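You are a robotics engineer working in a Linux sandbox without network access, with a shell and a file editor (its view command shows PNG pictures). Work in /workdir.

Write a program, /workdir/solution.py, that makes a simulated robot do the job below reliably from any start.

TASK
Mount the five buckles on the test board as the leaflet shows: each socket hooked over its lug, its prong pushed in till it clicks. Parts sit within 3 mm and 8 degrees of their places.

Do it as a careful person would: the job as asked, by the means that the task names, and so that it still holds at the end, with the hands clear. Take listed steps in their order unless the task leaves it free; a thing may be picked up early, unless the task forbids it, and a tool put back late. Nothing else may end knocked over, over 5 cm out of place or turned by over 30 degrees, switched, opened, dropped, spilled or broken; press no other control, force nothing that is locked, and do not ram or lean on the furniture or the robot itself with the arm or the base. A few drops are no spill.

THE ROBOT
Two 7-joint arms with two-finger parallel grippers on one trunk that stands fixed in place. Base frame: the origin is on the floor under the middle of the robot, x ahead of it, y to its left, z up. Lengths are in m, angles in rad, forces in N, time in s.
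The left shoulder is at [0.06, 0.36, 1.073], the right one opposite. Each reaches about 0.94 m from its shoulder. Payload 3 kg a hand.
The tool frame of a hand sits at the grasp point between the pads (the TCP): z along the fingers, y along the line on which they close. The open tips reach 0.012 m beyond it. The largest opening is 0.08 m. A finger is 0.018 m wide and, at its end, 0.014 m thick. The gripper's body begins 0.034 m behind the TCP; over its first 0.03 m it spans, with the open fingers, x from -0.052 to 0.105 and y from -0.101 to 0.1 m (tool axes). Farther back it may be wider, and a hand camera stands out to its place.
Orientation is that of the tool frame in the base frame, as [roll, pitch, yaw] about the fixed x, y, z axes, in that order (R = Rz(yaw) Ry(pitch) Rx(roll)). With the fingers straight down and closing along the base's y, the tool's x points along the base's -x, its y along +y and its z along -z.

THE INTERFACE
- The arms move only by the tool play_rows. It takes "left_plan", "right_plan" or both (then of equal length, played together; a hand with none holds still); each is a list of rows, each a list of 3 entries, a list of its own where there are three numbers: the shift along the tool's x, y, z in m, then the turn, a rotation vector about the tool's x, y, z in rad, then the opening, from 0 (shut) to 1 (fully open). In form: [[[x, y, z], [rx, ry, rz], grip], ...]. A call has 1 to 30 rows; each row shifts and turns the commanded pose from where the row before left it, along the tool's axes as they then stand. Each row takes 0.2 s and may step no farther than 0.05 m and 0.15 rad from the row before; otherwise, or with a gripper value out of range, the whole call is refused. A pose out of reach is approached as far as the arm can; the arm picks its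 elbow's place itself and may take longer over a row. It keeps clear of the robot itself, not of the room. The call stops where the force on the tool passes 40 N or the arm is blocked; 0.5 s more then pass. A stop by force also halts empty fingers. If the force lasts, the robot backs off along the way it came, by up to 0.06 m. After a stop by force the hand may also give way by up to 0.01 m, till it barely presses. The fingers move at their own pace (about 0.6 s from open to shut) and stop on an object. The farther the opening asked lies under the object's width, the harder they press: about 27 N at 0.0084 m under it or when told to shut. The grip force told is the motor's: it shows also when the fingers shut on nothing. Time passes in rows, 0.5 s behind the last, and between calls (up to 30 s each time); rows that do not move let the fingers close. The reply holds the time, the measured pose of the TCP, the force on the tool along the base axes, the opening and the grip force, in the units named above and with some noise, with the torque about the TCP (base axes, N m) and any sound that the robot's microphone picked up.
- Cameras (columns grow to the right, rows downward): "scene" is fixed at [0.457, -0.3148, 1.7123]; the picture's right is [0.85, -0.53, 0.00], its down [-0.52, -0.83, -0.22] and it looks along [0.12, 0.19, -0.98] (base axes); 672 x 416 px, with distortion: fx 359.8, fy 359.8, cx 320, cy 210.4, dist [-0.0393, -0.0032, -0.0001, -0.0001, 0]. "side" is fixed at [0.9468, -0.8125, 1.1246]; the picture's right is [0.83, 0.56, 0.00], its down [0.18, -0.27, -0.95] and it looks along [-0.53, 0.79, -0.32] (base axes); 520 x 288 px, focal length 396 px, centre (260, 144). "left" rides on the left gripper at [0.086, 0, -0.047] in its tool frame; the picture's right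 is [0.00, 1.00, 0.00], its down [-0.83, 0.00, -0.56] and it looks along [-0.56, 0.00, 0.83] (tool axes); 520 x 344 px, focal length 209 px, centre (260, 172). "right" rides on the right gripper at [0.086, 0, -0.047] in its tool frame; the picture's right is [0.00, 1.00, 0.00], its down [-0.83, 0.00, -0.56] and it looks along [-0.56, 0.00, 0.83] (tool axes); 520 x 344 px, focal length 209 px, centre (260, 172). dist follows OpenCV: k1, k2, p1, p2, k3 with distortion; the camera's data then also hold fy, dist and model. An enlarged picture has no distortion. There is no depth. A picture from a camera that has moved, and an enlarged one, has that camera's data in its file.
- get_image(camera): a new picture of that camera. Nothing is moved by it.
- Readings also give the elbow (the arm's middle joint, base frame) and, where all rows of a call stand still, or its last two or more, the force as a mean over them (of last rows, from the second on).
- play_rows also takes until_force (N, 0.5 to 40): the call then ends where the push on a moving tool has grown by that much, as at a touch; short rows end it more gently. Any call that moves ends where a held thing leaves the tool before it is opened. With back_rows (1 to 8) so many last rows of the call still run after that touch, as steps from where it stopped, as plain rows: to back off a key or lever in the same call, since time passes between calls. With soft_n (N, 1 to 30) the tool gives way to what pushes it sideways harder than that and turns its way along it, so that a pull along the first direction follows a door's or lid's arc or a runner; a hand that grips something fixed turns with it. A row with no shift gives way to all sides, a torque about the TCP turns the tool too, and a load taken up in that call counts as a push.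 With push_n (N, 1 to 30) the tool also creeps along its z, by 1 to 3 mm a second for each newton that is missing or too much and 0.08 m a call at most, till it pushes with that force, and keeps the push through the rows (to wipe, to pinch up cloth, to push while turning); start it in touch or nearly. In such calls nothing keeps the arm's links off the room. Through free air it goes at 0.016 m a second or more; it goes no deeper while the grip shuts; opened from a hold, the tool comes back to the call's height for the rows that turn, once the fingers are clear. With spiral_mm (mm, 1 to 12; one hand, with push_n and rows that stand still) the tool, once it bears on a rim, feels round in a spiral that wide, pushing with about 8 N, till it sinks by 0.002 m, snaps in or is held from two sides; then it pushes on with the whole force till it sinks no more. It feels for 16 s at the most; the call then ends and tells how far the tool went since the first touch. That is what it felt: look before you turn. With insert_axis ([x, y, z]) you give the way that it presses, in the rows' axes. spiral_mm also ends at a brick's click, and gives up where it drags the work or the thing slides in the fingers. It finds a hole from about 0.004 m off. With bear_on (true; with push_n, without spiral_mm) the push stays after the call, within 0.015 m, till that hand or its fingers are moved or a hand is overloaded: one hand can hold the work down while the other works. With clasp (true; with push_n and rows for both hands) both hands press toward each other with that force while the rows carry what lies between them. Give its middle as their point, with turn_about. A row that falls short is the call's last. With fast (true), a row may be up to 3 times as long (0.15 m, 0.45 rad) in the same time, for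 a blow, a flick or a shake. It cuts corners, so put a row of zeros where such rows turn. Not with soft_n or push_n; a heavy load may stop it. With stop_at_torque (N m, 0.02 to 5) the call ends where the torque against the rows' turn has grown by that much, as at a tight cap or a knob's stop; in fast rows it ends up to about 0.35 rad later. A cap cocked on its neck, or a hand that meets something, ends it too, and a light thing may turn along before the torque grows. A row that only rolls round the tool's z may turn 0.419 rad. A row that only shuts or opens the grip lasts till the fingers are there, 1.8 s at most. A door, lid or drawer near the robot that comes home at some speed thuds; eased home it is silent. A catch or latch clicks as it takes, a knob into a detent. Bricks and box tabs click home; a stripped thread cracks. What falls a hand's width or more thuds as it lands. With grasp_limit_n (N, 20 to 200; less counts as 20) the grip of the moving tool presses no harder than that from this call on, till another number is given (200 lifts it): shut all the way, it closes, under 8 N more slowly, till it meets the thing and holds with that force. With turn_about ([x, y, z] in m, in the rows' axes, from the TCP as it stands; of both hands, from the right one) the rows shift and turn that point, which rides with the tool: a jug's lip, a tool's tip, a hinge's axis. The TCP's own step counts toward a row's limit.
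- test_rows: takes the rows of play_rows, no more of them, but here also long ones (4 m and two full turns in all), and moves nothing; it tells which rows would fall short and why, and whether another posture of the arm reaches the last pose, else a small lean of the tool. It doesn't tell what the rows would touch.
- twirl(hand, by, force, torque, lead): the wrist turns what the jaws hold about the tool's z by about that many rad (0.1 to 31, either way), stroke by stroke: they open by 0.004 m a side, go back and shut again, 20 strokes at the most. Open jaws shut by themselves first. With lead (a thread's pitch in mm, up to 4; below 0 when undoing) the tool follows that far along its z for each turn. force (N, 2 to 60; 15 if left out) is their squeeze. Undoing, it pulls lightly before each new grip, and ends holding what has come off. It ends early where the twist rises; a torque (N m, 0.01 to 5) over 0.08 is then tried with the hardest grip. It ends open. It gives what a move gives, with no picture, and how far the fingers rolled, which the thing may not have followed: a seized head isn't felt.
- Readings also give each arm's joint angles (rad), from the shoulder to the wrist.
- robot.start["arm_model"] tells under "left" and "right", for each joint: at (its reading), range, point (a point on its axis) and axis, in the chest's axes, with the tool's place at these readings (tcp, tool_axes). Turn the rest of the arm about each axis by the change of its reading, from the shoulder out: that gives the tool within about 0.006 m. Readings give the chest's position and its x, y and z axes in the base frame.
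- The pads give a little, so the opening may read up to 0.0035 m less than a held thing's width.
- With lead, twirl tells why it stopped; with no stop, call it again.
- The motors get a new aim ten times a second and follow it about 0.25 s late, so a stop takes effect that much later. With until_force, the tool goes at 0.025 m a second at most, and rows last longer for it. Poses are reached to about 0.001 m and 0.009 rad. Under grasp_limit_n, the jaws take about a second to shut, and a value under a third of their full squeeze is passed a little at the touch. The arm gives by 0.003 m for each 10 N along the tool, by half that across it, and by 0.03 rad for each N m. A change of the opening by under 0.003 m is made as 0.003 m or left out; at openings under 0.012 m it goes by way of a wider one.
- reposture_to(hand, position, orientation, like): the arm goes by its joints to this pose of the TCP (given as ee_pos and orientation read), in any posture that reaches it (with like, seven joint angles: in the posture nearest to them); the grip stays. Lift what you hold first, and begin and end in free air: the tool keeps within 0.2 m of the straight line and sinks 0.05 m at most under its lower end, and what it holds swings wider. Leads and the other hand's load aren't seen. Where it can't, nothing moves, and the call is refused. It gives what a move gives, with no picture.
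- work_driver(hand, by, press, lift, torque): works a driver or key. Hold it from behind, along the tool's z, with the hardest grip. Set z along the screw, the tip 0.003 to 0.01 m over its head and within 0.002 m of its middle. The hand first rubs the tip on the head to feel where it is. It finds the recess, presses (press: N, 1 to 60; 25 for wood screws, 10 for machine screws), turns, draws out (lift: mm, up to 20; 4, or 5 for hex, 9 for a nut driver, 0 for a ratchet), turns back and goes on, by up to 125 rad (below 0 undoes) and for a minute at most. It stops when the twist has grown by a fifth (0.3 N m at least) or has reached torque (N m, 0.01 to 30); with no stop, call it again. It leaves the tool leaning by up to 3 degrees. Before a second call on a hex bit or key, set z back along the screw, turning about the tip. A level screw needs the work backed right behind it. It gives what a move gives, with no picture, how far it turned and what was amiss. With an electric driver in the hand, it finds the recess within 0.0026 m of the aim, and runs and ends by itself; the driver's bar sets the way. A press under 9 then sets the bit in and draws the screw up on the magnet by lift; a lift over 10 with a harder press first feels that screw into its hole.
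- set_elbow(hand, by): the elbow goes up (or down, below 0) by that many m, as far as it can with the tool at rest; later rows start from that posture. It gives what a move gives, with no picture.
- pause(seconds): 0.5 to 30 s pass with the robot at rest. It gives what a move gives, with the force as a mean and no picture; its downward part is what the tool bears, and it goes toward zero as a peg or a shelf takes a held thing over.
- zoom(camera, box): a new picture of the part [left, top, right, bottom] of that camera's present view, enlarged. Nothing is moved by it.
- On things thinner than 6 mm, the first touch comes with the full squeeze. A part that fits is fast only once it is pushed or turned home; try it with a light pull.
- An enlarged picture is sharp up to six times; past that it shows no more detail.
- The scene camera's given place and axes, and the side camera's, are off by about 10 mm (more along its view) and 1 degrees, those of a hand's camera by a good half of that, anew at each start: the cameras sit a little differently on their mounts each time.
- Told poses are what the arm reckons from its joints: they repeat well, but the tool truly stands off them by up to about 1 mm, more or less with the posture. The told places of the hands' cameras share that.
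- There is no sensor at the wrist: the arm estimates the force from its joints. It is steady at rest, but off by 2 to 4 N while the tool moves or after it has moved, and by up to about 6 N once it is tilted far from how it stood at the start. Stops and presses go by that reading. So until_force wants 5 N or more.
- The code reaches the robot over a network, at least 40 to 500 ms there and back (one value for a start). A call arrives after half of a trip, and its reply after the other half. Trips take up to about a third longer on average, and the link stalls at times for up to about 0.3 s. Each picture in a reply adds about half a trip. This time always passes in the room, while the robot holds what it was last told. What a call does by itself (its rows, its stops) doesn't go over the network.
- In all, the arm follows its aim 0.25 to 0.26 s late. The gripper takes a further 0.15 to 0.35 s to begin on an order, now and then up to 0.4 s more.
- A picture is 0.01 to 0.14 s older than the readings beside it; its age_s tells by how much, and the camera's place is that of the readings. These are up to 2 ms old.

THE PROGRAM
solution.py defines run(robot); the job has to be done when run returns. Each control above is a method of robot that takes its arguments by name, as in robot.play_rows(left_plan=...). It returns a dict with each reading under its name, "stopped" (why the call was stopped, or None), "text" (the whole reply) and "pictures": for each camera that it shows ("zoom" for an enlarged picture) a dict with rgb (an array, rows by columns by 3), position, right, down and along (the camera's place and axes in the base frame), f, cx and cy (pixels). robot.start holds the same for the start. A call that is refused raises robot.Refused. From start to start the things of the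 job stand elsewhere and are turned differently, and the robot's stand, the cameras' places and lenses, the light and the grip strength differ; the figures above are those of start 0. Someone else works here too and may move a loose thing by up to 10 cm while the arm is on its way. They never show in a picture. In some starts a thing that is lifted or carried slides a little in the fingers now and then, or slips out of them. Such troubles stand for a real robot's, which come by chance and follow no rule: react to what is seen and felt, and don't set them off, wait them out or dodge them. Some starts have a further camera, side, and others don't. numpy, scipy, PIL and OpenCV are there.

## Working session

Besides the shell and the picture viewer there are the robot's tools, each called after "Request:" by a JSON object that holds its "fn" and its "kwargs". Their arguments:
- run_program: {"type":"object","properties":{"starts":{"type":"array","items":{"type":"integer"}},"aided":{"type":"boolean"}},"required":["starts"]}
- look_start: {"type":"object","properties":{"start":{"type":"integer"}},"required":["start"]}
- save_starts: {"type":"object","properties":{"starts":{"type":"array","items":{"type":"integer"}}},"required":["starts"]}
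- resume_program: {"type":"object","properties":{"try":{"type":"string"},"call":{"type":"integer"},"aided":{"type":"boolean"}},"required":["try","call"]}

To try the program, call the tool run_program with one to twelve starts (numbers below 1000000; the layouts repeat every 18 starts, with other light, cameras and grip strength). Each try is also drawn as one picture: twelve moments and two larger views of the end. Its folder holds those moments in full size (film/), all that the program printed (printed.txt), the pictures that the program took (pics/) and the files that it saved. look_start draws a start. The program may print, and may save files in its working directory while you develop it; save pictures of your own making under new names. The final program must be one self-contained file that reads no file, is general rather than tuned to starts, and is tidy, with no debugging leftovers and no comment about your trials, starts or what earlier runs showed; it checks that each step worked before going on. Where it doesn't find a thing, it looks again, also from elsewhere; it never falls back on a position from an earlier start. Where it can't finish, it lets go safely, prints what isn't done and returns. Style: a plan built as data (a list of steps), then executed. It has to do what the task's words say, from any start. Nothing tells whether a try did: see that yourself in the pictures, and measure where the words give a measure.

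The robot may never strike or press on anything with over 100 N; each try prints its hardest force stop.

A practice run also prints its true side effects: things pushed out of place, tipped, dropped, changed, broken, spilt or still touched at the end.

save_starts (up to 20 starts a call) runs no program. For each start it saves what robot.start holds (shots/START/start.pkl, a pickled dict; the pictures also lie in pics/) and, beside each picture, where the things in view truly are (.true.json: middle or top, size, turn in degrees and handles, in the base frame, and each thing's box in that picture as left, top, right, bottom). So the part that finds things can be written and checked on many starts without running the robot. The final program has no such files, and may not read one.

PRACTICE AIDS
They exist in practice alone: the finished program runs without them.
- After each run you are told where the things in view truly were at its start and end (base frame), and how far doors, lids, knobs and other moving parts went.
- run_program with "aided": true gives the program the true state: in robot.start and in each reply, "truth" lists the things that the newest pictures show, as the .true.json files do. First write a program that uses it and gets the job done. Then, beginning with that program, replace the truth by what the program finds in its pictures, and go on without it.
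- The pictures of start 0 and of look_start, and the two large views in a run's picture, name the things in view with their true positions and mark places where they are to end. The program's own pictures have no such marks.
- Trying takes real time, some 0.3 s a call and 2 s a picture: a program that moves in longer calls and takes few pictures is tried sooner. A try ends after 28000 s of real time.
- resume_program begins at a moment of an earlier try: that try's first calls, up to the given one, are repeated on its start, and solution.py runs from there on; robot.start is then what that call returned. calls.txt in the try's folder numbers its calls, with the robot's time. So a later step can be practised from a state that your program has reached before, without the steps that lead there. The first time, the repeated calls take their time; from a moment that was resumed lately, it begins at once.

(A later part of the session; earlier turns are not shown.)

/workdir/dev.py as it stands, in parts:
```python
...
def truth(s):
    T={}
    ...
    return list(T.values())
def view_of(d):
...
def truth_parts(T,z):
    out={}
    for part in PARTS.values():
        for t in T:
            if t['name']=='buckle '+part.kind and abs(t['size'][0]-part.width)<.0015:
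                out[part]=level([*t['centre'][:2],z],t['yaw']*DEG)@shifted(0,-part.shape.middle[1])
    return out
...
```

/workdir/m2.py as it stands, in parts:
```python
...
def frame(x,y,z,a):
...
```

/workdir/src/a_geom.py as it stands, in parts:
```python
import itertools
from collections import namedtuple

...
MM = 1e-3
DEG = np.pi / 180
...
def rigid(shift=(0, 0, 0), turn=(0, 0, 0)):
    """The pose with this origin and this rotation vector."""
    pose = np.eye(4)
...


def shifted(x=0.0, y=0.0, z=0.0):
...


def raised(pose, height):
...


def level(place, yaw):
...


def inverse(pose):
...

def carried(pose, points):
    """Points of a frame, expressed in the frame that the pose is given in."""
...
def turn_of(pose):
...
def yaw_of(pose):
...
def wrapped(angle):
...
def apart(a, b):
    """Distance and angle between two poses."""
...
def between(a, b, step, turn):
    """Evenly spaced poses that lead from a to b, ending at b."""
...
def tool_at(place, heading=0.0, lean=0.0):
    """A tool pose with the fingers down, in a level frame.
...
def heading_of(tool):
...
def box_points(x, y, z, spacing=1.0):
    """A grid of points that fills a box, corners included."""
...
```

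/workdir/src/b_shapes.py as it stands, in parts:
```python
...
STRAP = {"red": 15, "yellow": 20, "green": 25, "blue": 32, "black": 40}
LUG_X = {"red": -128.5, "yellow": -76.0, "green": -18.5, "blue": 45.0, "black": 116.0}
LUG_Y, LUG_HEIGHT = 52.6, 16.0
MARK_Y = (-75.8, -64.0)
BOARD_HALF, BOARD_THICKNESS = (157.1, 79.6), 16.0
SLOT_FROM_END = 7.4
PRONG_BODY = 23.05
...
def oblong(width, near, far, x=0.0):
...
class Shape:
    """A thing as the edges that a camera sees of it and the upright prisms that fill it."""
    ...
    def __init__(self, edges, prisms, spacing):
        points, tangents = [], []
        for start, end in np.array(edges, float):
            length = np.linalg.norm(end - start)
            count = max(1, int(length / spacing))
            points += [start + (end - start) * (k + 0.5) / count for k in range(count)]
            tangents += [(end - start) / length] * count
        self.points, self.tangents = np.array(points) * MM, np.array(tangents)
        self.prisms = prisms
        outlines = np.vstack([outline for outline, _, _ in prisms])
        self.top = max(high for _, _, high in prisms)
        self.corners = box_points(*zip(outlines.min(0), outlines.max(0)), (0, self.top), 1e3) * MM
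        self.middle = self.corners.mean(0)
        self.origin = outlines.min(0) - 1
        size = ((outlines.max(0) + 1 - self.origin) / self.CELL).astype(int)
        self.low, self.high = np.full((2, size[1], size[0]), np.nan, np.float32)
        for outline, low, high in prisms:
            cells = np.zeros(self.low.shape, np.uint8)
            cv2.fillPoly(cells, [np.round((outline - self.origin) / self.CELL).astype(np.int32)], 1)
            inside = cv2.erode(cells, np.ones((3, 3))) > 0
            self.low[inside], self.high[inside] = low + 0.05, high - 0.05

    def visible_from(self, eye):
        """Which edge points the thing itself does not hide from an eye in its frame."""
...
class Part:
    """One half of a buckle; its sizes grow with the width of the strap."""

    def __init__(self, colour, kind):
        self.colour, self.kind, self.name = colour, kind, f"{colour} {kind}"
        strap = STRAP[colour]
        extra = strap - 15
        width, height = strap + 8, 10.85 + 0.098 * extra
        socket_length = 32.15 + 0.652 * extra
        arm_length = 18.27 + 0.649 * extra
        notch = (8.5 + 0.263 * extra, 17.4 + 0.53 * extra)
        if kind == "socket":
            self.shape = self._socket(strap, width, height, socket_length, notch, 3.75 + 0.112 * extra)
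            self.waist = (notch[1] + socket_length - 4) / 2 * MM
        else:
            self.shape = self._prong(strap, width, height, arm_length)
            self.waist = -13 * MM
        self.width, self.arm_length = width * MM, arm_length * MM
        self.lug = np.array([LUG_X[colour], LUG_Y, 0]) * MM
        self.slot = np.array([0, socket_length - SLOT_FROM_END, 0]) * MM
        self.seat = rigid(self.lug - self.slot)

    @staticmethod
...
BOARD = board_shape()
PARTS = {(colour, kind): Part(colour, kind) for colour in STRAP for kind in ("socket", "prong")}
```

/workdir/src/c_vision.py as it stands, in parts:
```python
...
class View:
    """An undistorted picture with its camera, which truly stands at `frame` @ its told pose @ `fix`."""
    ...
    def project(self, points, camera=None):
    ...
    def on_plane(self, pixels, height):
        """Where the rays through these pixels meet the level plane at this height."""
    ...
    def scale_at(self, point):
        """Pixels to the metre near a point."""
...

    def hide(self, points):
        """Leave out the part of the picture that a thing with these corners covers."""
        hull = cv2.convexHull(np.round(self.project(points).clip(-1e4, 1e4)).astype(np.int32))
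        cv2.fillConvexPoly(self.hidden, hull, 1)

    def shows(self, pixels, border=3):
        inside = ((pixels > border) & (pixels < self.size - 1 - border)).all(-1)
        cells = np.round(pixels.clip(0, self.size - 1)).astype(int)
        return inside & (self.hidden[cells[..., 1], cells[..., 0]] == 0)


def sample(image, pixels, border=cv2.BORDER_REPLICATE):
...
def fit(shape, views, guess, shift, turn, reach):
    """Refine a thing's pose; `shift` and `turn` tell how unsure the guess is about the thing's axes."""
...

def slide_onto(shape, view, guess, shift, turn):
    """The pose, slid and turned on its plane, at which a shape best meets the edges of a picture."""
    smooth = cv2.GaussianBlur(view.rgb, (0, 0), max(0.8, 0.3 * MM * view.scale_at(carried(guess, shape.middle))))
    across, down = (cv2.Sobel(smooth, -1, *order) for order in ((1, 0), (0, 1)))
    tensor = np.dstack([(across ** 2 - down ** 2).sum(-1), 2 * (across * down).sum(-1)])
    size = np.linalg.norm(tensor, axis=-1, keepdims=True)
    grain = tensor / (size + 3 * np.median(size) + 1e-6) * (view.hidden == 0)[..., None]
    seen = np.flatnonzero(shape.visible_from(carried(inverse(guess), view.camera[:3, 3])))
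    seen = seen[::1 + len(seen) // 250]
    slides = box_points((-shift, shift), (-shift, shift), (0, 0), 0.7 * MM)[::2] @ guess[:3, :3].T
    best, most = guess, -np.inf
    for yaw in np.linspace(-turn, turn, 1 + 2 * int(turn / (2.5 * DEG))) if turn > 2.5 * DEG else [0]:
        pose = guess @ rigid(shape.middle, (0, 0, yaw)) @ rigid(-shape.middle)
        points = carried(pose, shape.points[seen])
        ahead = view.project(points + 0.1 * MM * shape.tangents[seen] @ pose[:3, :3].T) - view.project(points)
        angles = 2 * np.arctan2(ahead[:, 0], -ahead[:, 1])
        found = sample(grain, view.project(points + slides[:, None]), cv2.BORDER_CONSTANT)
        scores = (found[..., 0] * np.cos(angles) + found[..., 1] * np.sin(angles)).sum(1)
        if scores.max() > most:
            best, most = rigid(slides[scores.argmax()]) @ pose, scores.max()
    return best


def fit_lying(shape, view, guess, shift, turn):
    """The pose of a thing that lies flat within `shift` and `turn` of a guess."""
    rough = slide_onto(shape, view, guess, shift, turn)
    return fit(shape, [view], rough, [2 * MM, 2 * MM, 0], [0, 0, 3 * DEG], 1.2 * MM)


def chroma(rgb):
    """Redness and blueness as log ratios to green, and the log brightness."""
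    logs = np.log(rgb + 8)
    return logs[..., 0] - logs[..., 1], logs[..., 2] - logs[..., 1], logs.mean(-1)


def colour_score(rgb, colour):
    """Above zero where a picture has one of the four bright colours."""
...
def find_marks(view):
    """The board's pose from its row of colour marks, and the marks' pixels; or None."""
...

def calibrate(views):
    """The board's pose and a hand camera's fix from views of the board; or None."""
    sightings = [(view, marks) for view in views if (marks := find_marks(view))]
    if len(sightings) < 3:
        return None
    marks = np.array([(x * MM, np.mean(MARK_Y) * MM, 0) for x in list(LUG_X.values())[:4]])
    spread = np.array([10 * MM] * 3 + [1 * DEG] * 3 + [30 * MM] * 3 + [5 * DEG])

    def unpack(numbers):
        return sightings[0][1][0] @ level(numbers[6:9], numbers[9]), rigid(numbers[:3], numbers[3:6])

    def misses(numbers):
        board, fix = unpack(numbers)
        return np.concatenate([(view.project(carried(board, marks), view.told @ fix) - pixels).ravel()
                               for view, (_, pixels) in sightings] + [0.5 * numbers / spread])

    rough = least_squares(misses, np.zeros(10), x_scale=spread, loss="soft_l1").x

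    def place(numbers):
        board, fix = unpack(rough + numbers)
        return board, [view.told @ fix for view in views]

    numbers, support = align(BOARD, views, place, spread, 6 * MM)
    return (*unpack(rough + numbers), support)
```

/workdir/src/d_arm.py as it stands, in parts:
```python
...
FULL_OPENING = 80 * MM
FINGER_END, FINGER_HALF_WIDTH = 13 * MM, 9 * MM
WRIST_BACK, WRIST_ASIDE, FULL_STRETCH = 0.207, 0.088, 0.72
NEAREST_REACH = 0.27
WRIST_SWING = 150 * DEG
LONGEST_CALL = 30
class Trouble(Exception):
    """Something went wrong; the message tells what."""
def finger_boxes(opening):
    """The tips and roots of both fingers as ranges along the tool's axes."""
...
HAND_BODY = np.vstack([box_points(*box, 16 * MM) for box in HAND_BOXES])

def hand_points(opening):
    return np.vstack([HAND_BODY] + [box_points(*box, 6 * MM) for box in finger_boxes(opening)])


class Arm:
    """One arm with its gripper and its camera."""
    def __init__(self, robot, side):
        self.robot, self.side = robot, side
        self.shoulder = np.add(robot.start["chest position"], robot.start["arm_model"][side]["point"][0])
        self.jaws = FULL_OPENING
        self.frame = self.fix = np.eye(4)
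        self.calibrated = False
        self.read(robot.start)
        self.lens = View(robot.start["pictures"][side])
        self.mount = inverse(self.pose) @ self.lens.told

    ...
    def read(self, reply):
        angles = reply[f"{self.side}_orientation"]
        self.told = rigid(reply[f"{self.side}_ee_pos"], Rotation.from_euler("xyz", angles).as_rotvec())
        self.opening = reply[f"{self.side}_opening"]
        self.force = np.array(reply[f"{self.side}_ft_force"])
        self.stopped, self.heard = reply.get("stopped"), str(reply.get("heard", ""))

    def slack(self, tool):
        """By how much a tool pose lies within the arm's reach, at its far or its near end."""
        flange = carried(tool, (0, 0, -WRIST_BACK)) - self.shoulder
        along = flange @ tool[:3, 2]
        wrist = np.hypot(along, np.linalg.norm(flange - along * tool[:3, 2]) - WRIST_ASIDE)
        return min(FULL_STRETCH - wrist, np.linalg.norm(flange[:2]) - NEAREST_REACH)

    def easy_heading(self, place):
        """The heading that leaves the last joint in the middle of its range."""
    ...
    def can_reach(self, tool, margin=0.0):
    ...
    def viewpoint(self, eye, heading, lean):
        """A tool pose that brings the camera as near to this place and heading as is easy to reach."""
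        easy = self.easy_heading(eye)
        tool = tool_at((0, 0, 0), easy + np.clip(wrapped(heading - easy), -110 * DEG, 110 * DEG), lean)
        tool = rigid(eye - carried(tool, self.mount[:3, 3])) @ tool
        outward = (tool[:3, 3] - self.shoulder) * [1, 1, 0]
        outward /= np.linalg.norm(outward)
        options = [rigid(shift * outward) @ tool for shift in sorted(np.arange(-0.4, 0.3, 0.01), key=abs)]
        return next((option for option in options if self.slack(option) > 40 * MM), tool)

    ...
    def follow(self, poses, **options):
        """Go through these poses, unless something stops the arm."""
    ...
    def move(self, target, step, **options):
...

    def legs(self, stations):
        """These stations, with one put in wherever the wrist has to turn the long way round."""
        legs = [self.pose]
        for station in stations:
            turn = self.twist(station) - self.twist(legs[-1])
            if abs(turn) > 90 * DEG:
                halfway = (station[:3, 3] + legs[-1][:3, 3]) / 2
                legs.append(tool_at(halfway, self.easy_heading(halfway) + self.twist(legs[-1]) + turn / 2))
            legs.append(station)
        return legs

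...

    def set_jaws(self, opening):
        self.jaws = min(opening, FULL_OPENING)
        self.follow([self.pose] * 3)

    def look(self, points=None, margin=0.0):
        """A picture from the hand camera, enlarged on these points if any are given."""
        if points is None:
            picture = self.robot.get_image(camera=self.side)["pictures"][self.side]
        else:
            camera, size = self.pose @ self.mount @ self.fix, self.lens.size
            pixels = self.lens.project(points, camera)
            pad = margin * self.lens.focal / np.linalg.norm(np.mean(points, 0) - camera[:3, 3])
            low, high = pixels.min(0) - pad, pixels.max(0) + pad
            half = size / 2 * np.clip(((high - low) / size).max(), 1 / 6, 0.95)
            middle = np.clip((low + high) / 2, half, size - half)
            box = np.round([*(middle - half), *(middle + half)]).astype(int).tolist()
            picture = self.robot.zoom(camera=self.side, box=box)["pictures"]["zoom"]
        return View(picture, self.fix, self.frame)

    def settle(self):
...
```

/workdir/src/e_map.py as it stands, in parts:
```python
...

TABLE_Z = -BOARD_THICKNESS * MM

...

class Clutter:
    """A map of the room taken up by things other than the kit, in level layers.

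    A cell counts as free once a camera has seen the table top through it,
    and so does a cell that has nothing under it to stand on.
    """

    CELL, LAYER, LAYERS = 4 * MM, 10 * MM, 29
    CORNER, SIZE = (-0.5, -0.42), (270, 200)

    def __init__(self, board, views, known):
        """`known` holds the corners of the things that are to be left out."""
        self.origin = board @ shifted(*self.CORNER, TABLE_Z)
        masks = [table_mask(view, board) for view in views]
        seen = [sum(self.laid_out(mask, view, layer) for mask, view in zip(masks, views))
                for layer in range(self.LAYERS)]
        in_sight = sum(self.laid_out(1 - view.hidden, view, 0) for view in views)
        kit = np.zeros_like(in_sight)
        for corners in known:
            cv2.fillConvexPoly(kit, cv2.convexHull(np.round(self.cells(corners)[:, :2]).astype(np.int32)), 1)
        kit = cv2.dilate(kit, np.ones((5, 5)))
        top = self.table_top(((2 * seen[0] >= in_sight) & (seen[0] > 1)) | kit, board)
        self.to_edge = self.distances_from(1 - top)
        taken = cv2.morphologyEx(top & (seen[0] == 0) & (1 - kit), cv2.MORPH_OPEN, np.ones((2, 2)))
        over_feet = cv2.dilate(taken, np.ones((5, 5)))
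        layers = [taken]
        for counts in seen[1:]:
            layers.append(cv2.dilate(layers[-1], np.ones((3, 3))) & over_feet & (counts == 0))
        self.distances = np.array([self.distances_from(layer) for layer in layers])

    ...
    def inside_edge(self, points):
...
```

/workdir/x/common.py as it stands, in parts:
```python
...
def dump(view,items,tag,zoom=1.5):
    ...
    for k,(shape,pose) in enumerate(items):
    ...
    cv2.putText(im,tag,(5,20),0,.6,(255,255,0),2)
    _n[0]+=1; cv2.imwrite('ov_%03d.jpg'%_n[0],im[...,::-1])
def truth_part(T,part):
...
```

View /workdir/tmp/o.png

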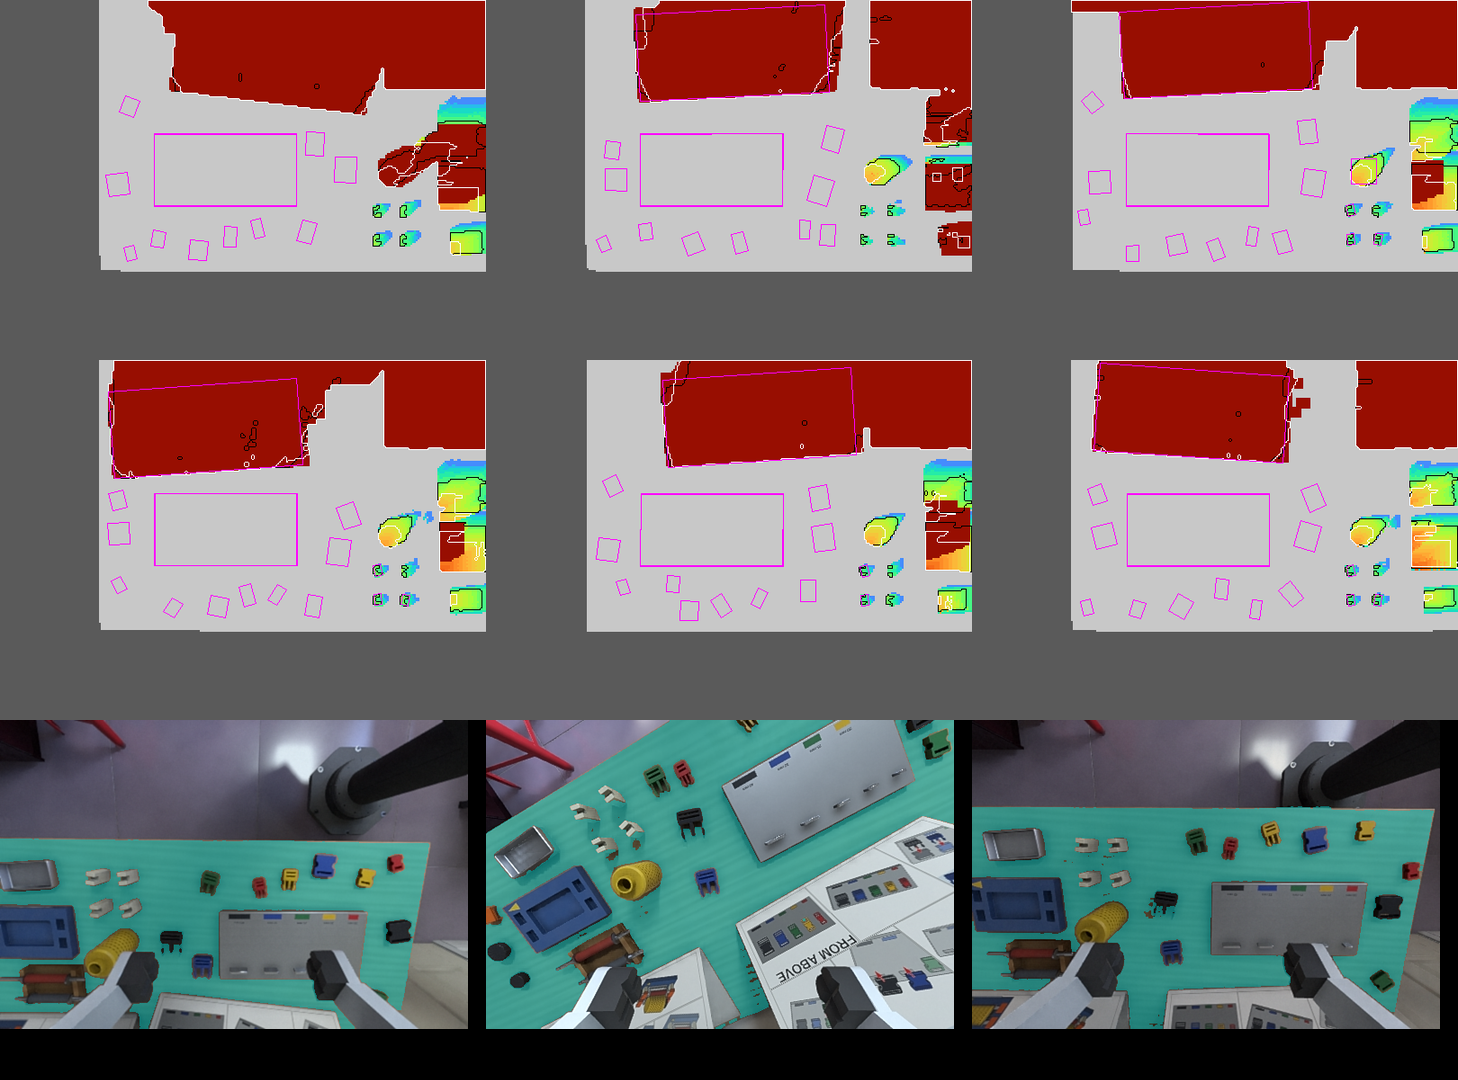

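```bash
cd /workdir && python3 - <<'EOF'
s=open('src/c_vision.py').read()
a=s.index('def slide_onto'); b=s.index('def chroma(rgb)')
s=s[:a]+'''def spaced(reach, step):
    """Values from -reach to reach, about a step apart, zero among them."""
    return np.linspace(-reach, reach, 1 + 2 * int(np.ceil(reach / step)))


def best_match(shape, view, guess, pivot, axis, shift, turn, step):
    """The pose at which a shape best meets a picture's edges, of those that a turn about one
    of its axes through `pivot` and a slide across that axis give."""
    smooth = cv2.GaussianBlur(view.rgb, (0, 0), max(0.8, 0.43 * step * view.scale_at(carried(guess, shape.middle))))
    across, down = (cv2.Sobel(smooth, -1, *order) for order in ((1, 0), (0, 1)))
    tensor = np.dstack([(across ** 2 - down ** 2).sum(-1), 2 * (across * down).sum(-1)])
    size = np.linalg.norm(tensor, axis=-1, keepdims=True)
    grain = tensor / (size + 3 * np.median(size) + 1e-6) * (view.hidden == 0)[..., None]
    seen = np.flatnonzero(shape.visible_from(carried(inverse(guess), view.camera[:3, 3])))
    seen = seen[::1 + len(seen) // 250]
    slides = np.array(list(itertools.product(spaced(shift, step), repeat=2)))
    slides = np.insert(slides, axis, 0, axis=1) @ guess[:3, :3].T
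    best, most = guess, -np.inf
    for angle in spaced(turn, step / (16 * MM)):
        pose = guess @ rigid(pivot, angle * np.eye(3)[axis]) @ rigid(-pivot)
        points = carried(pose, shape.points[seen])
        ahead = view.project(points + 0.1 * MM * shape.tangents[seen] @ pose[:3, :3].T) - view.project(points)
        angles = 2 * np.arctan2(ahead[:, 0], -ahead[:, 1])
        found = sample(grain, view.project(points + slides[:, None]), cv2.BORDER_CONSTANT)
        scores = (found[..., 0] * np.cos(angles) + found[..., 1] * np.sin(angles)).sum(1)
        if scores.max() > most:
            best, most = rigid(slides[scores.argmax()]) @ pose, scores.max()
    return best


def fit_lying(shape, view, guess, shift, turn):
    """The pose of a thing that lies flat within `shift` and `turn` of a guess."""
    rough = best_match(shape, view, guess, shape.middle, 2, shift, turn, 0.7 * MM)
    return fit(shape, [view], rough, [2 * MM, 2 * MM, 0], [0, 0, 3 * DEG], 1.2 * MM)


def fit_anyhow(shape, view, spot):
    """The pose of a thing that lies flat near a spot, turned any way."""
    fits = []
    for quarter in range(4):
        guess = level(spot, quarter * 90 * DEG) @ shifted(y=-shape.middle[1])
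        rough = best_match(shape, view, guess, shape.middle, 2, 12 * MM, 45 * DEG, 1.6 * MM)
        fits.append(fit_lying(shape, view, rough, 2 * MM, 4 * DEG))
    return max(fits, key=lambda found: found.support)


def fit_held(part, view, guess):
    """The pose of a part between the pads, where it may have slid and tipped since the guess."""
    pivot = np.array([0, part.waist, part.shape.middle[2]])
    rough = best_match(part.shape, view, guess, pivot, 0, 9 * MM, 25 * DEG, 1.0 * MM)
    stayed, slid = (fit(part.shape, [view], start, [1 * MM, 2 * MM, 1.5 * MM], [4 * DEG, 1 * DEG, 1 * DEG], 1.5 * MM)
                    for start in (guess, rough))
    return slid if slid.support > stayed.support + 0.03 else stayed


'''+s[b:]
open('src/c_vision.py','w').write(s)

s=open('src/b_shapes.py').read()
s=s.replace("        self.prisms = prisms\n","        self.edges, self.prisms = edges, prisms\n")
s=s.replace('''PARTS = {(colour, kind): Part(colour, kind) for colour in STRAP for kind in ("socket", "prong")}
''','''BOARD_PLATE = MM * box_points((-BOARD_HALF[0], BOARD_HALF[0]), (-BOARD_HALF[1], BOARD_HALF[1]),
                              (-BOARD_THICKNESS, 0), 1e3)
LUG_ROW = MM * box_points((-137, 137), (LUG_Y - 3, LUG_Y + 3), (0, LUG_HEIGHT), 1e3)
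TABLE_Z = -BOARD_THICKNESS * MM
SOCKETS = {colour: Part(colour, "socket") for colour in STRAP}
PRONGS = {colour: Part(colour, "prong") for colour in STRAP}
PARTS = [*SOCKETS.values(), *PRONGS.values()]


def buckle_shape(colour):
    socket, prong = SOCKETS[colour].shape, PRONGS[colour].shape
    return Shape(socket.edges + prong.edges, prong.prisms + socket.prisms, 0.8)
''')
s=s.replace('''            self.waist = (notch[1] + socket_length - 4) / 2 * MM
''','''            self.waist = (notch[1] + socket_length - 4) / 2 * MM
            self.back = socket_length / 2 * MM
''').replace('''            self.waist = -13 * MM
''','''            self.waist = -13 * MM
            self.back = -PRONG_BODY / 2 * MM
''')
s=s.replace('''    """One half of a buckle; its sizes grow with the width of the strap."""''','''    """One half of a buckle; its sizes grow with the width of the strap.

    The jaws take it at its `waist`, and fingertips slide it by its `back`.
    Its `seat` and its `lane`, the place just before the socket, are poses on the board.
    """''')
s=s.replace('''        self.lug = np.array([LUG_X[colour], LUG_Y, 0]) * MM
        self.slot = np.array([0, socket_length - SLOT_FROM_END, 0]) * MM
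        self.seat = rigid(self.lug - self.slot)
''','''        self.seat = shifted(LUG_X[colour] * MM, (LUG_Y + SLOT_FROM_END - socket_length) * MM)
        self.lane = self.seat @ shifted(y=-(arm_length + 9 if kind == "prong" else 35) * MM)
''')
open('src/b_shapes.py','w').write(s)

s=open('src/e_map.py').read()
a=s.index('TABLE_Z = '); b=s.index('class Clutter')
s=s[:a]+'''def table_colour(view, board):
    """A picture's redness, blueness and brightness, and those of the table top round the board."""
    layers = chroma(cv2.GaussianBlur(view.rgb, (0, 0), 0.6))
    spots = box_points((-0.26, 0.26), (-0.19, 0.1), (TABLE_Z, TABLE_Z), 5 * MM)
    spots = spots[(abs(spots[:, :2]) > np.add(BOARD_HALF, 15) * MM).any(1)]
    pixels = view.project(carried(board, spots))
    pixels = pixels[view.shows(pixels)]
    if len(pixels) < 200:
        return layers, np.full(3, np.nan)
    return layers, np.median(sample(np.dstack(layers), pixels[None])[0], axis=0)


def table_mask(view, board):
    """Where a picture shows the bare table top."""
    (red, blue, light), top = table_colour(view, board)
    like = (np.hypot(red - top[0], (blue - top[1]) * 0.7) < 0.075) & (light > top[2] - 1.3) & (view.hidden == 0)
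    return cv2.morphologyEx(like.astype(np.uint8), cv2.MORPH_OPEN, np.ones((3, 3)))


def colour_spots(view, board, colour):
    """The places, on the table or on the board, of patches that may be a part of this colour."""
    if colour == "black":
        (red, blue, light), top = table_colour(view, board)
        mask = (light < top[2] - 0.6) & (abs(red) < 0.25) & (abs(blue - 0.1) < 0.28)
    else:
        mask = colour_score(cv2.GaussianBlur(view.rgb, (0, 0), 0.6), colour) > 0
    mark = np.column_stack([oblong(STRAP[colour] + 13, MARK_Y[0] - 3, MARK_Y[1] + 3, LUG_X[colour]), np.zeros(4)])
    mask = mask & (view.hidden == 0) & (view.outline(carried(board, mark * MM)) == 0)
    mask = cv2.morphologyEx(mask.astype(np.uint8), cv2.MORPH_CLOSE, np.ones((3, 3)))
    open_ground = table_mask(view, board) | view.outline(carried(board, BOARD_PLATE))
    count, labels, stats, centres = cv2.connectedComponentsWithStats(mask)
    spots, eye = [], view.camera[:3, 3]
    for label in range(1, count):
        spot = view.on_plane(centres[label], board[2, 3] + 6 * MM)[0]
        if (abs(carried(inverse(board), spot)[:2]) < np.multiply(BOARD_HALF, MM)).all():
            spot[2] = board[2, 3]
        else:
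            spot = view.on_plane(centres[label], board[2, 3] + TABLE_Z + 6 * MM)[0] - [0, 0, 6 * MM]
        drop = eye[2] - spot[2]
        area = stats[label, cv2.CC_STAT_AREA] * (((spot - eye) @ view.camera[:3, 2]) ** 3 / drop / view.focal ** 2)
        if not 0.25 < area / np.prod(np.ptp(SOCKETS[colour].shape.corners, axis=0)[:2]) < 3:
            continue
        near, far = (cv2.dilate((labels == label).astype(np.uint8), np.ones((size, size))) for size in (7, 15))
        if open_ground[far > near].mean() > 0.3 and np.linalg.norm((spot - eye)[:2]) < drop:
            spots.append(spot)
    return spots


'''+s[b:]
open('src/e_map.py','w').write(s)

s=open('src/c_vision.py').read()
a=s.index('    def hide(self'); b=s.index('    def shows(self')
s=s[:a]+'''    def outline(self, corners):
        """A mask of the part of the picture that a thing with these corners covers."""
        hull = cv2.convexHull(np.round(self.project(corners).clip(-1e4, 1e4)).astype(np.int32))
        return cv2.fillConvexPoly(np.zeros_like(self.hidden), hull, 1)

    def hide(self, corners):
        if carried(inverse(self.camera), corners)[:, 2].min() > 5 * MM:
            self.hidden |= self.outline(corners)

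'''+s[b:]
open('src/c_vision.py','w').write(s)

s=open('src/d_arm.py').read()
s=s.replace('''WRIST_BACK, WRIST_ASIDE, FULL_STRETCH = 0.207, 0.088, 0.72
NEAREST_REACH = 0.27
WRIST_SWING = 150 * DEG''','''WRIST_BACK, WRIST_ASIDE = 0.207, 0.088
FULL_FOLD, FULL_STRETCH = 0.22, 0.72
WRIST_SWING = 155 * DEG''')
s=s.replace("np.linalg.norm(flange[:2]) - NEAREST_REACH)","wrist - FULL_FOLD, np.linalg.norm(flange[:2]) - FULL_FOLD)")
s=s.replace('''def hand_points(opening):
    return np.vstack([HAND_BODY] + [box_points(*box, 6 * MM) for box in finger_boxes(opening)])''','''@functools.lru_cache(maxsize=None)
def hand_points(opening):
    """Points that fill the hand, set closest in the fingertips."""
    return np.vstack([HAND_BODY] + [box_points(*box, 3.5 * MM if box[2][1] > 0 else 9 * MM)
                                    for box in finger_boxes(opening)])''')
s=s.replace('''        self.calibrated = False
''','''        self.calibrated = False
        self.heard = ""
''')
s=s.replace('''        self.stopped, self.heard = reply.get("stopped"), str(reply.get("heard", ""))''','''        self.stopped = reply.get("stopped")
        self.heard += str(reply.get("heard", ""))''')
s=s.replace('''        easy = self.easy_heading(eye)
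        tool = tool_at((0, 0, 0), easy + np.clip(wrapped(heading - easy), -110 * DEG, 110 * DEG), lean)''','''        easy, bias = self.easy_heading(eye), self.twist(self.pose) / 2
        twist = np.clip(wrapped(heading - easy - bias) + bias, -125 * DEG, 125 * DEG)
        tool = tool_at((0, 0, 0), easy + twist, lean)''')
a=s.index('    def legs(self'); b=s.index('    def set_jaws')
s=s[:a]+'''    def path(self, stations):
        """Poses that lead through the stations, with the wrist turning the way that its range allows."""
        poses = [self.pose]
        for station in stations:
            turn = self.twist(station) - self.twist(poses[-1])
            if abs(turn) > 90 * DEG:
                middle = (station[:3, 3] + poses[-1][:3, 3]) / 2
                halfway = tool_at(middle, self.easy_heading(middle) + self.twist(poses[-1]) + turn / 2)
                poses += between(poses[-1], halfway, 30 * MM, 0.12)
            distance, angle = apart(poses[-1], station)
            if distance > 0.1 * MM or angle > 0.1 * DEG:
                poses += between(poses[-1], station, 30 * MM, 0.12) + [station]
        return poses[1:]

    def travel(self, stations):
        """Go briskly through free air."""
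        self.follow(self.path(stations))
        if self.stopped:
            raise Trouble(f"the {self.side} arm was stopped on its way")
        distance, angle = apart(self.pose, stations[-1])
        if distance > 10 * MM or angle > 5 * DEG:
            raise Trouble(f"the {self.side} arm fell short")

    def lower(self, target, step, force):
        """Go down to a pose, but only till the hand touches; gives the height that is left."""
        self.move(target, step, until_force=force)
        return self.pose[2, 3] - target[2, 3]

'''+s[b:]
s=s.replace('''        return View(picture, self.fix, self.frame)
''','''        view = View(picture, self.fix, self.frame)
        for box in finger_boxes(self.opening):
            view.hide(carried(self.pose, box_points(*box)))
        return view
''')
open('src/d_arm.py','w').write(s)
s=open('src/a_geom.py').read()
s=s.replace("import itertools\nfrom collections import namedtuple","import functools\nimport itertools\nfrom collections import Counter, namedtuple")
open('src/a_geom.py','w').write(s)
s=open('dev.py').read().replace('for part in PARTS.values():','for part in PARTS:'); open('dev.py','w').write(s)
EOF
cat > src/f_bench.py <<'EOF'
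# ---------------------------------------------------------------------------
# The bench: where things are, and how the arms get about among them
# ---------------------------------------------------------------------------

RECOGNISED, CONFIRMED = 0.62, 0.5
OVER_ALL = 0.30
CAUTION = 5 * MM

# Where a camera goes, in the board's frame, with the hand's heading and lean in degrees.
CALIBRATION_LOOKS = [((0, -0.11, 0.24), 0, 0), ((0.06, -0.1, 0.22), 35, -20), ((0, -0.06, 0.23), 0, -25),
                     ((-0.06, -0.1, 0.22), -35, -20), ((0, -0.19, 0.18), 0, 15)]
SURVEY_LOOKS = [((x, y, 0.385), 0, -18) for x, y in
                ((0, -0.2), (-0.22, -0.2), (-0.28, 0.04), (0, 0), (0.28, 0.02), (0.28, -0.22))]
SECOND_LOOKS = [((x, y, 0.385), 20, -5) for x, y in
                ((0.35, -0.12), (0.14, -0.12), (0.14, 0.05), (-0.14, 0.05), (-0.14, -0.12))]


class Bench:
    def __init__(self, robot):
        self.robot = robot
        self.arms = [Arm(robot, side) for side in ("left", "right")]
        self.arm = None
        self.board = self.clutter = None
        self.places = {}
        self.latched = set()
        self.mishaps = Counter()

    # What is where

    def is_at(self, part, place, shift, turn):
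        """Whether a part is known to lie near a pose on the board."""
        if part not in self.places:
            return False
        distance, angle = apart(self.places[part], self.board @ place)
        return distance < shift and angle < turn

    def hooked(self, colour):
        return self.is_at(SOCKETS[colour], SOCKETS[colour].seat, 3 * MM, 8 * DEG)

    def mounted(self, part):
        return self.hooked(part.colour) and (part.kind == "socket" or part.colour in self.latched)

    def corners(self, part):
        return carried(self.places[part], part.shape.corners)

    def clearance(self, points, ignored=None):
        """The least level distance from these points to anything that is as high as they are."""
        heights = points[:, 2] - self.board[2, 3]
        if heights.min() < TABLE_Z + 1 * MM:
            return -1.0
        least = self.clutter.clearance(points) - CAUTION
        points = points[heights < (LUG_HEIGHT + 2) * MM]
        boxes = [(pose, part.shape.corners) for part, pose in self.places.items() if part is not ignored]
        for pose, corners in boxes + [(self.board, BOARD_PLATE), (self.board, LUG_ROW)]:
            low, high = corners.min(0), corners.max(0)
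            local = (points - pose[:3, 3]) @ pose[:3, :3]
            local = local[local[:, 2] < high[2] + 1.5 * MM, :2]
            gaps = np.maximum(np.maximum(low[:2] - local, local - high[:2]), 0)
            least = min(least, np.hypot(*gaps.T).min(initial=1.0))
        return least

    # Getting about

    def home(self, arm):
        return tool_at(arm.shoulder + [0.32, 0, 0.08], -90 * DEG)

    def lifted(self, tool, height):
        """A tool pose, raised if need be to this height over the board."""
        return raised(tool, max(0.0, self.board[2, 3] + height - tool[2, 3]))

    def park(self):
        if self.arm:
            arm, self.arm = self.arm, None
            arm.travel([self.lifted(arm.pose, OVER_ALL), self.home(arm)])

    def use(self, arm):
        """Bring this arm to work and the other out of its way."""
        if arm is not self.arm:
            self.park()
            self.arm = arm
        if not arm.calibrated:
            self.calibrate()
        return arm

    def routes(self, start, goal):
        """Ways from one tool pose to another, the low and straight ones first."""
        def in_front(tool, line):
            return rigid(min(0.0, line - carried(inverse(self.board), tool[:3, 3])[1]) * self.board[:3, 1]) @ tool

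        lowest = max(start[2, 3], goal[2, 3]) - self.board[2, 3]
        for height in [lowest] + [height for height in (0.08, 0.12, 0.17, 0.23, OVER_ALL) if height > lowest]:
            first, last = self.lifted(start, height), self.lifted(goal, height)
            for line in (np.inf, 0.0, -0.08):
                yield [first, in_front(first, line), in_front(last, line), last, goal]

    def go(self, goal, load=np.zeros((0, 3))):
        """Take the working hand, with a load at these points of its frame, to a pose in free air."""
        arm = self.arm
        points = np.vstack([hand_points(arm.jaws), load])

        def passable(tool):
            at_an_end = any(np.linalg.norm((tool - end)[:2, 3]) + 0.1 * apart(tool, end)[1] < 20 * MM
                            for end in (arm.pose, goal))
            return arm.slack(tool) > 0 and (at_an_end or self.clearance(carried(tool, points)) > 4 * MM)

        for stations in self.routes(arm.pose, goal):
            if all(passable(tool) for tool in arm.path(stations)):
                return arm.travel(stations)
        raise Trouble(f"there is no clear way for the {arm.side} hand")

    def look_from(self, eye, heading, lean):
        """A picture from a place that is given in the board's frame and reached from above."""
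        arm = self.arm
        goal = arm.viewpoint(carried(self.board, eye), yaw_of(self.board) + heading * DEG, lean * DEG)
        nearby = max(arm.pose[2, 3], goal[2, 3]) < self.board[2, 3] + OVER_ALL and apart(arm.pose, goal)[0] < 0.15
        height = 0.13 if nearby and not arm.calibrated else OVER_ALL
        arm.travel([self.lifted(arm.pose, height), self.lifted(goal, height), goal])
        arm.settle()
        return arm.look()

    # Finding things

    def first_pictures(self):
        """Pictures that may show the board: those at hand, then new ones from other places."""
        yield from self.robot.start["pictures"].values()
        height, width = np.shape(self.robot.start["pictures"]["scene"]["rgb"])[:2]
        for left, top in itertools.product((1, 0, 2), repeat=2):
            box = [left * width // 4, top * height // 4, (left + 2) * width // 4, (top + 2) * height // 4]
            yield self.robot.zoom(camera="scene", box=box)["pictures"]["zoom"]
        for arm in self.arms:
            for swing in (0, 35 * DEG, -35 * DEG):
                place = arm.shoulder + [0.42 * np.cos(swing), 0.42 * np.sin(swing), 0.03]
                arm.travel([tool_at(place, swing - 90 * DEG, -10 * DEG)])
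                yield self.robot.get_image(camera=arm.side)["pictures"][arm.side]
            arm.travel([self.home(arm)])

    def find_board(self):
        """Clear the view, find the board, and set the nearer arm to work on it."""
        self.arm = None
        for arm in self.arms:
            home = self.home(arm)
            arm.travel([raised(arm.pose, max(0.0, home[2, 3] - arm.pose[2, 3])), home])
        for picture in self.first_pictures():
            if marks := find_marks(View(picture)):
                self.board = marks[0]
                for arm in self.arms:
                    arm.travel([self.home(arm)])
                self.use(min(self.arms, key=lambda arm: np.linalg.norm(arm.shoulder - self.board[:3, 3])))
                return
        raise Trouble("the board is nowhere to be seen")

    def calibrate(self):
        """Learn from the board how the working hand's camera sits on its mount."""
        arm = self.arm
        views = [self.look_from(*look) for look in CALIBRATION_LOOKS]
        for view, part in itertools.product(views, self.places):
            view.hide(self.corners(part))
        board, fix, support = calibrate(views) or (None, None, 0)
        if support < RECOGNISED:
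            raise Trouble(f"the {arm.side} camera does not make out the board")
        if any(other.calibrated for other in self.arms):
            arm.frame = self.board @ inverse(board)
        else:
            self.board = board
        arm.fix, arm.calibrated = fix, True

    def check_board(self, view):
        """Follow the board if a picture shows that it has been moved."""
        marks = find_marks(view)
        if marks and np.linalg.norm((marks[0] - self.board)[:2, 3]) > 3 * MM:
            guess = level([*marks[0][:2, 3], self.board[2, 3]], yaw_of(marks[0]))
            before, now = (fit(BOARD, [view], pose, [5 * MM, 5 * MM, 0], [0, 0, 2 * DEG], 6 * MM)
                           for pose in (self.board, guess))
            found = max(before, now, key=lambda option: option.support)
            if found.support > CONFIRMED and apart(found.pose, self.board)[0] > 2.5 * MM:
                self.places = {part: found.pose @ inverse(self.board) @ pose
                               for part, pose in self.places.items() if self.mounted(part)}
                self.board = found.pose

    def close_up(self, corners, margin, subjects=()):
        """An enlarged picture in which the mounted parts, but for the subjects, are left out."""
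        view = self.arm.look(corners, margin)
        for part in self.places:
            if self.mounted(part) and part not in subjects:
                view.hide(self.corners(part))
        return view

    def recognise(self, view):
        """Find out which of the missing parts a picture shows, by a closer look at each patch of colour."""
        for part in self.places:
            view.hide(self.corners(part))
        for colour in STRAP:
            for spot in colour_spots(view, self.board, colour):
                missing = [part for part in PARTS if part.colour == colour and part not in self.places]
                if missing:
                    close = self.close_up([spot], 0.75 * PRONGS[colour].width + 12 * MM)
                    fits = {part: fit_anyhow(part.shape, close, spot) for part in missing}
                    part = max(fits, key=lambda part: fits[part].support)
                    if fits[part].support > RECOGNISED:
                        self.places[part] = fits[part].pose

    def survey(self):
        """Look the table over afresh: the board, the loose parts and whatever is in the way."""
        if not any(arm.calibrated for arm in self.arms):
            self.find_board()
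        self.use(min(self.arms, key=lambda arm: np.linalg.norm(arm.shoulder - self.board[:3, 3])))
        self.places = {part: pose for part, pose in self.places.items() if self.mounted(part)}
        self.arm.jaws = FULL_OPENING
        views = []
        for look in SURVEY_LOOKS + SECOND_LOOKS:
            if look in SECOND_LOOKS and len(self.places) == len(PARTS):
                break
            views.append(self.look_from(*look))
            if len(views) == 1:
                self.check_board(views[0])
            self.recognise(copy.deepcopy(views[-1]))
        kit = [self.corners(part) for part in self.places] + [carried(self.board, BOARD_PLATE)]
        self.clutter = Clutter(self.board, views, kit)

    def confirm(self, part):
        """Measure a part from close by; gives whether it lay just where it was thought to."""
        before = self.places[part]
        view = self.close_up(self.corners(part), 10 * MM, [part])
        found = fit_lying(part.shape, view, before, 9 * MM, 12 * DEG)
        if found.support < RECOGNISED:
            del self.places[part]
            raise Trouble(f"the {part.name} is not where it was")
        self.places[part] = found.pose
        distance, angle = apart(before, found.pose)
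        return distance < 2.5 * MM and angle < 3 * DEG
EOF
sed -i 's/^import functools/import copy\nimport functools/' src/a_geom.py
cat > src/g_plan.py <<'EOF'
# ---------------------------------------------------------------------------
# Choosing how to take a part, or how to slide it to where it can be taken
# ---------------------------------------------------------------------------

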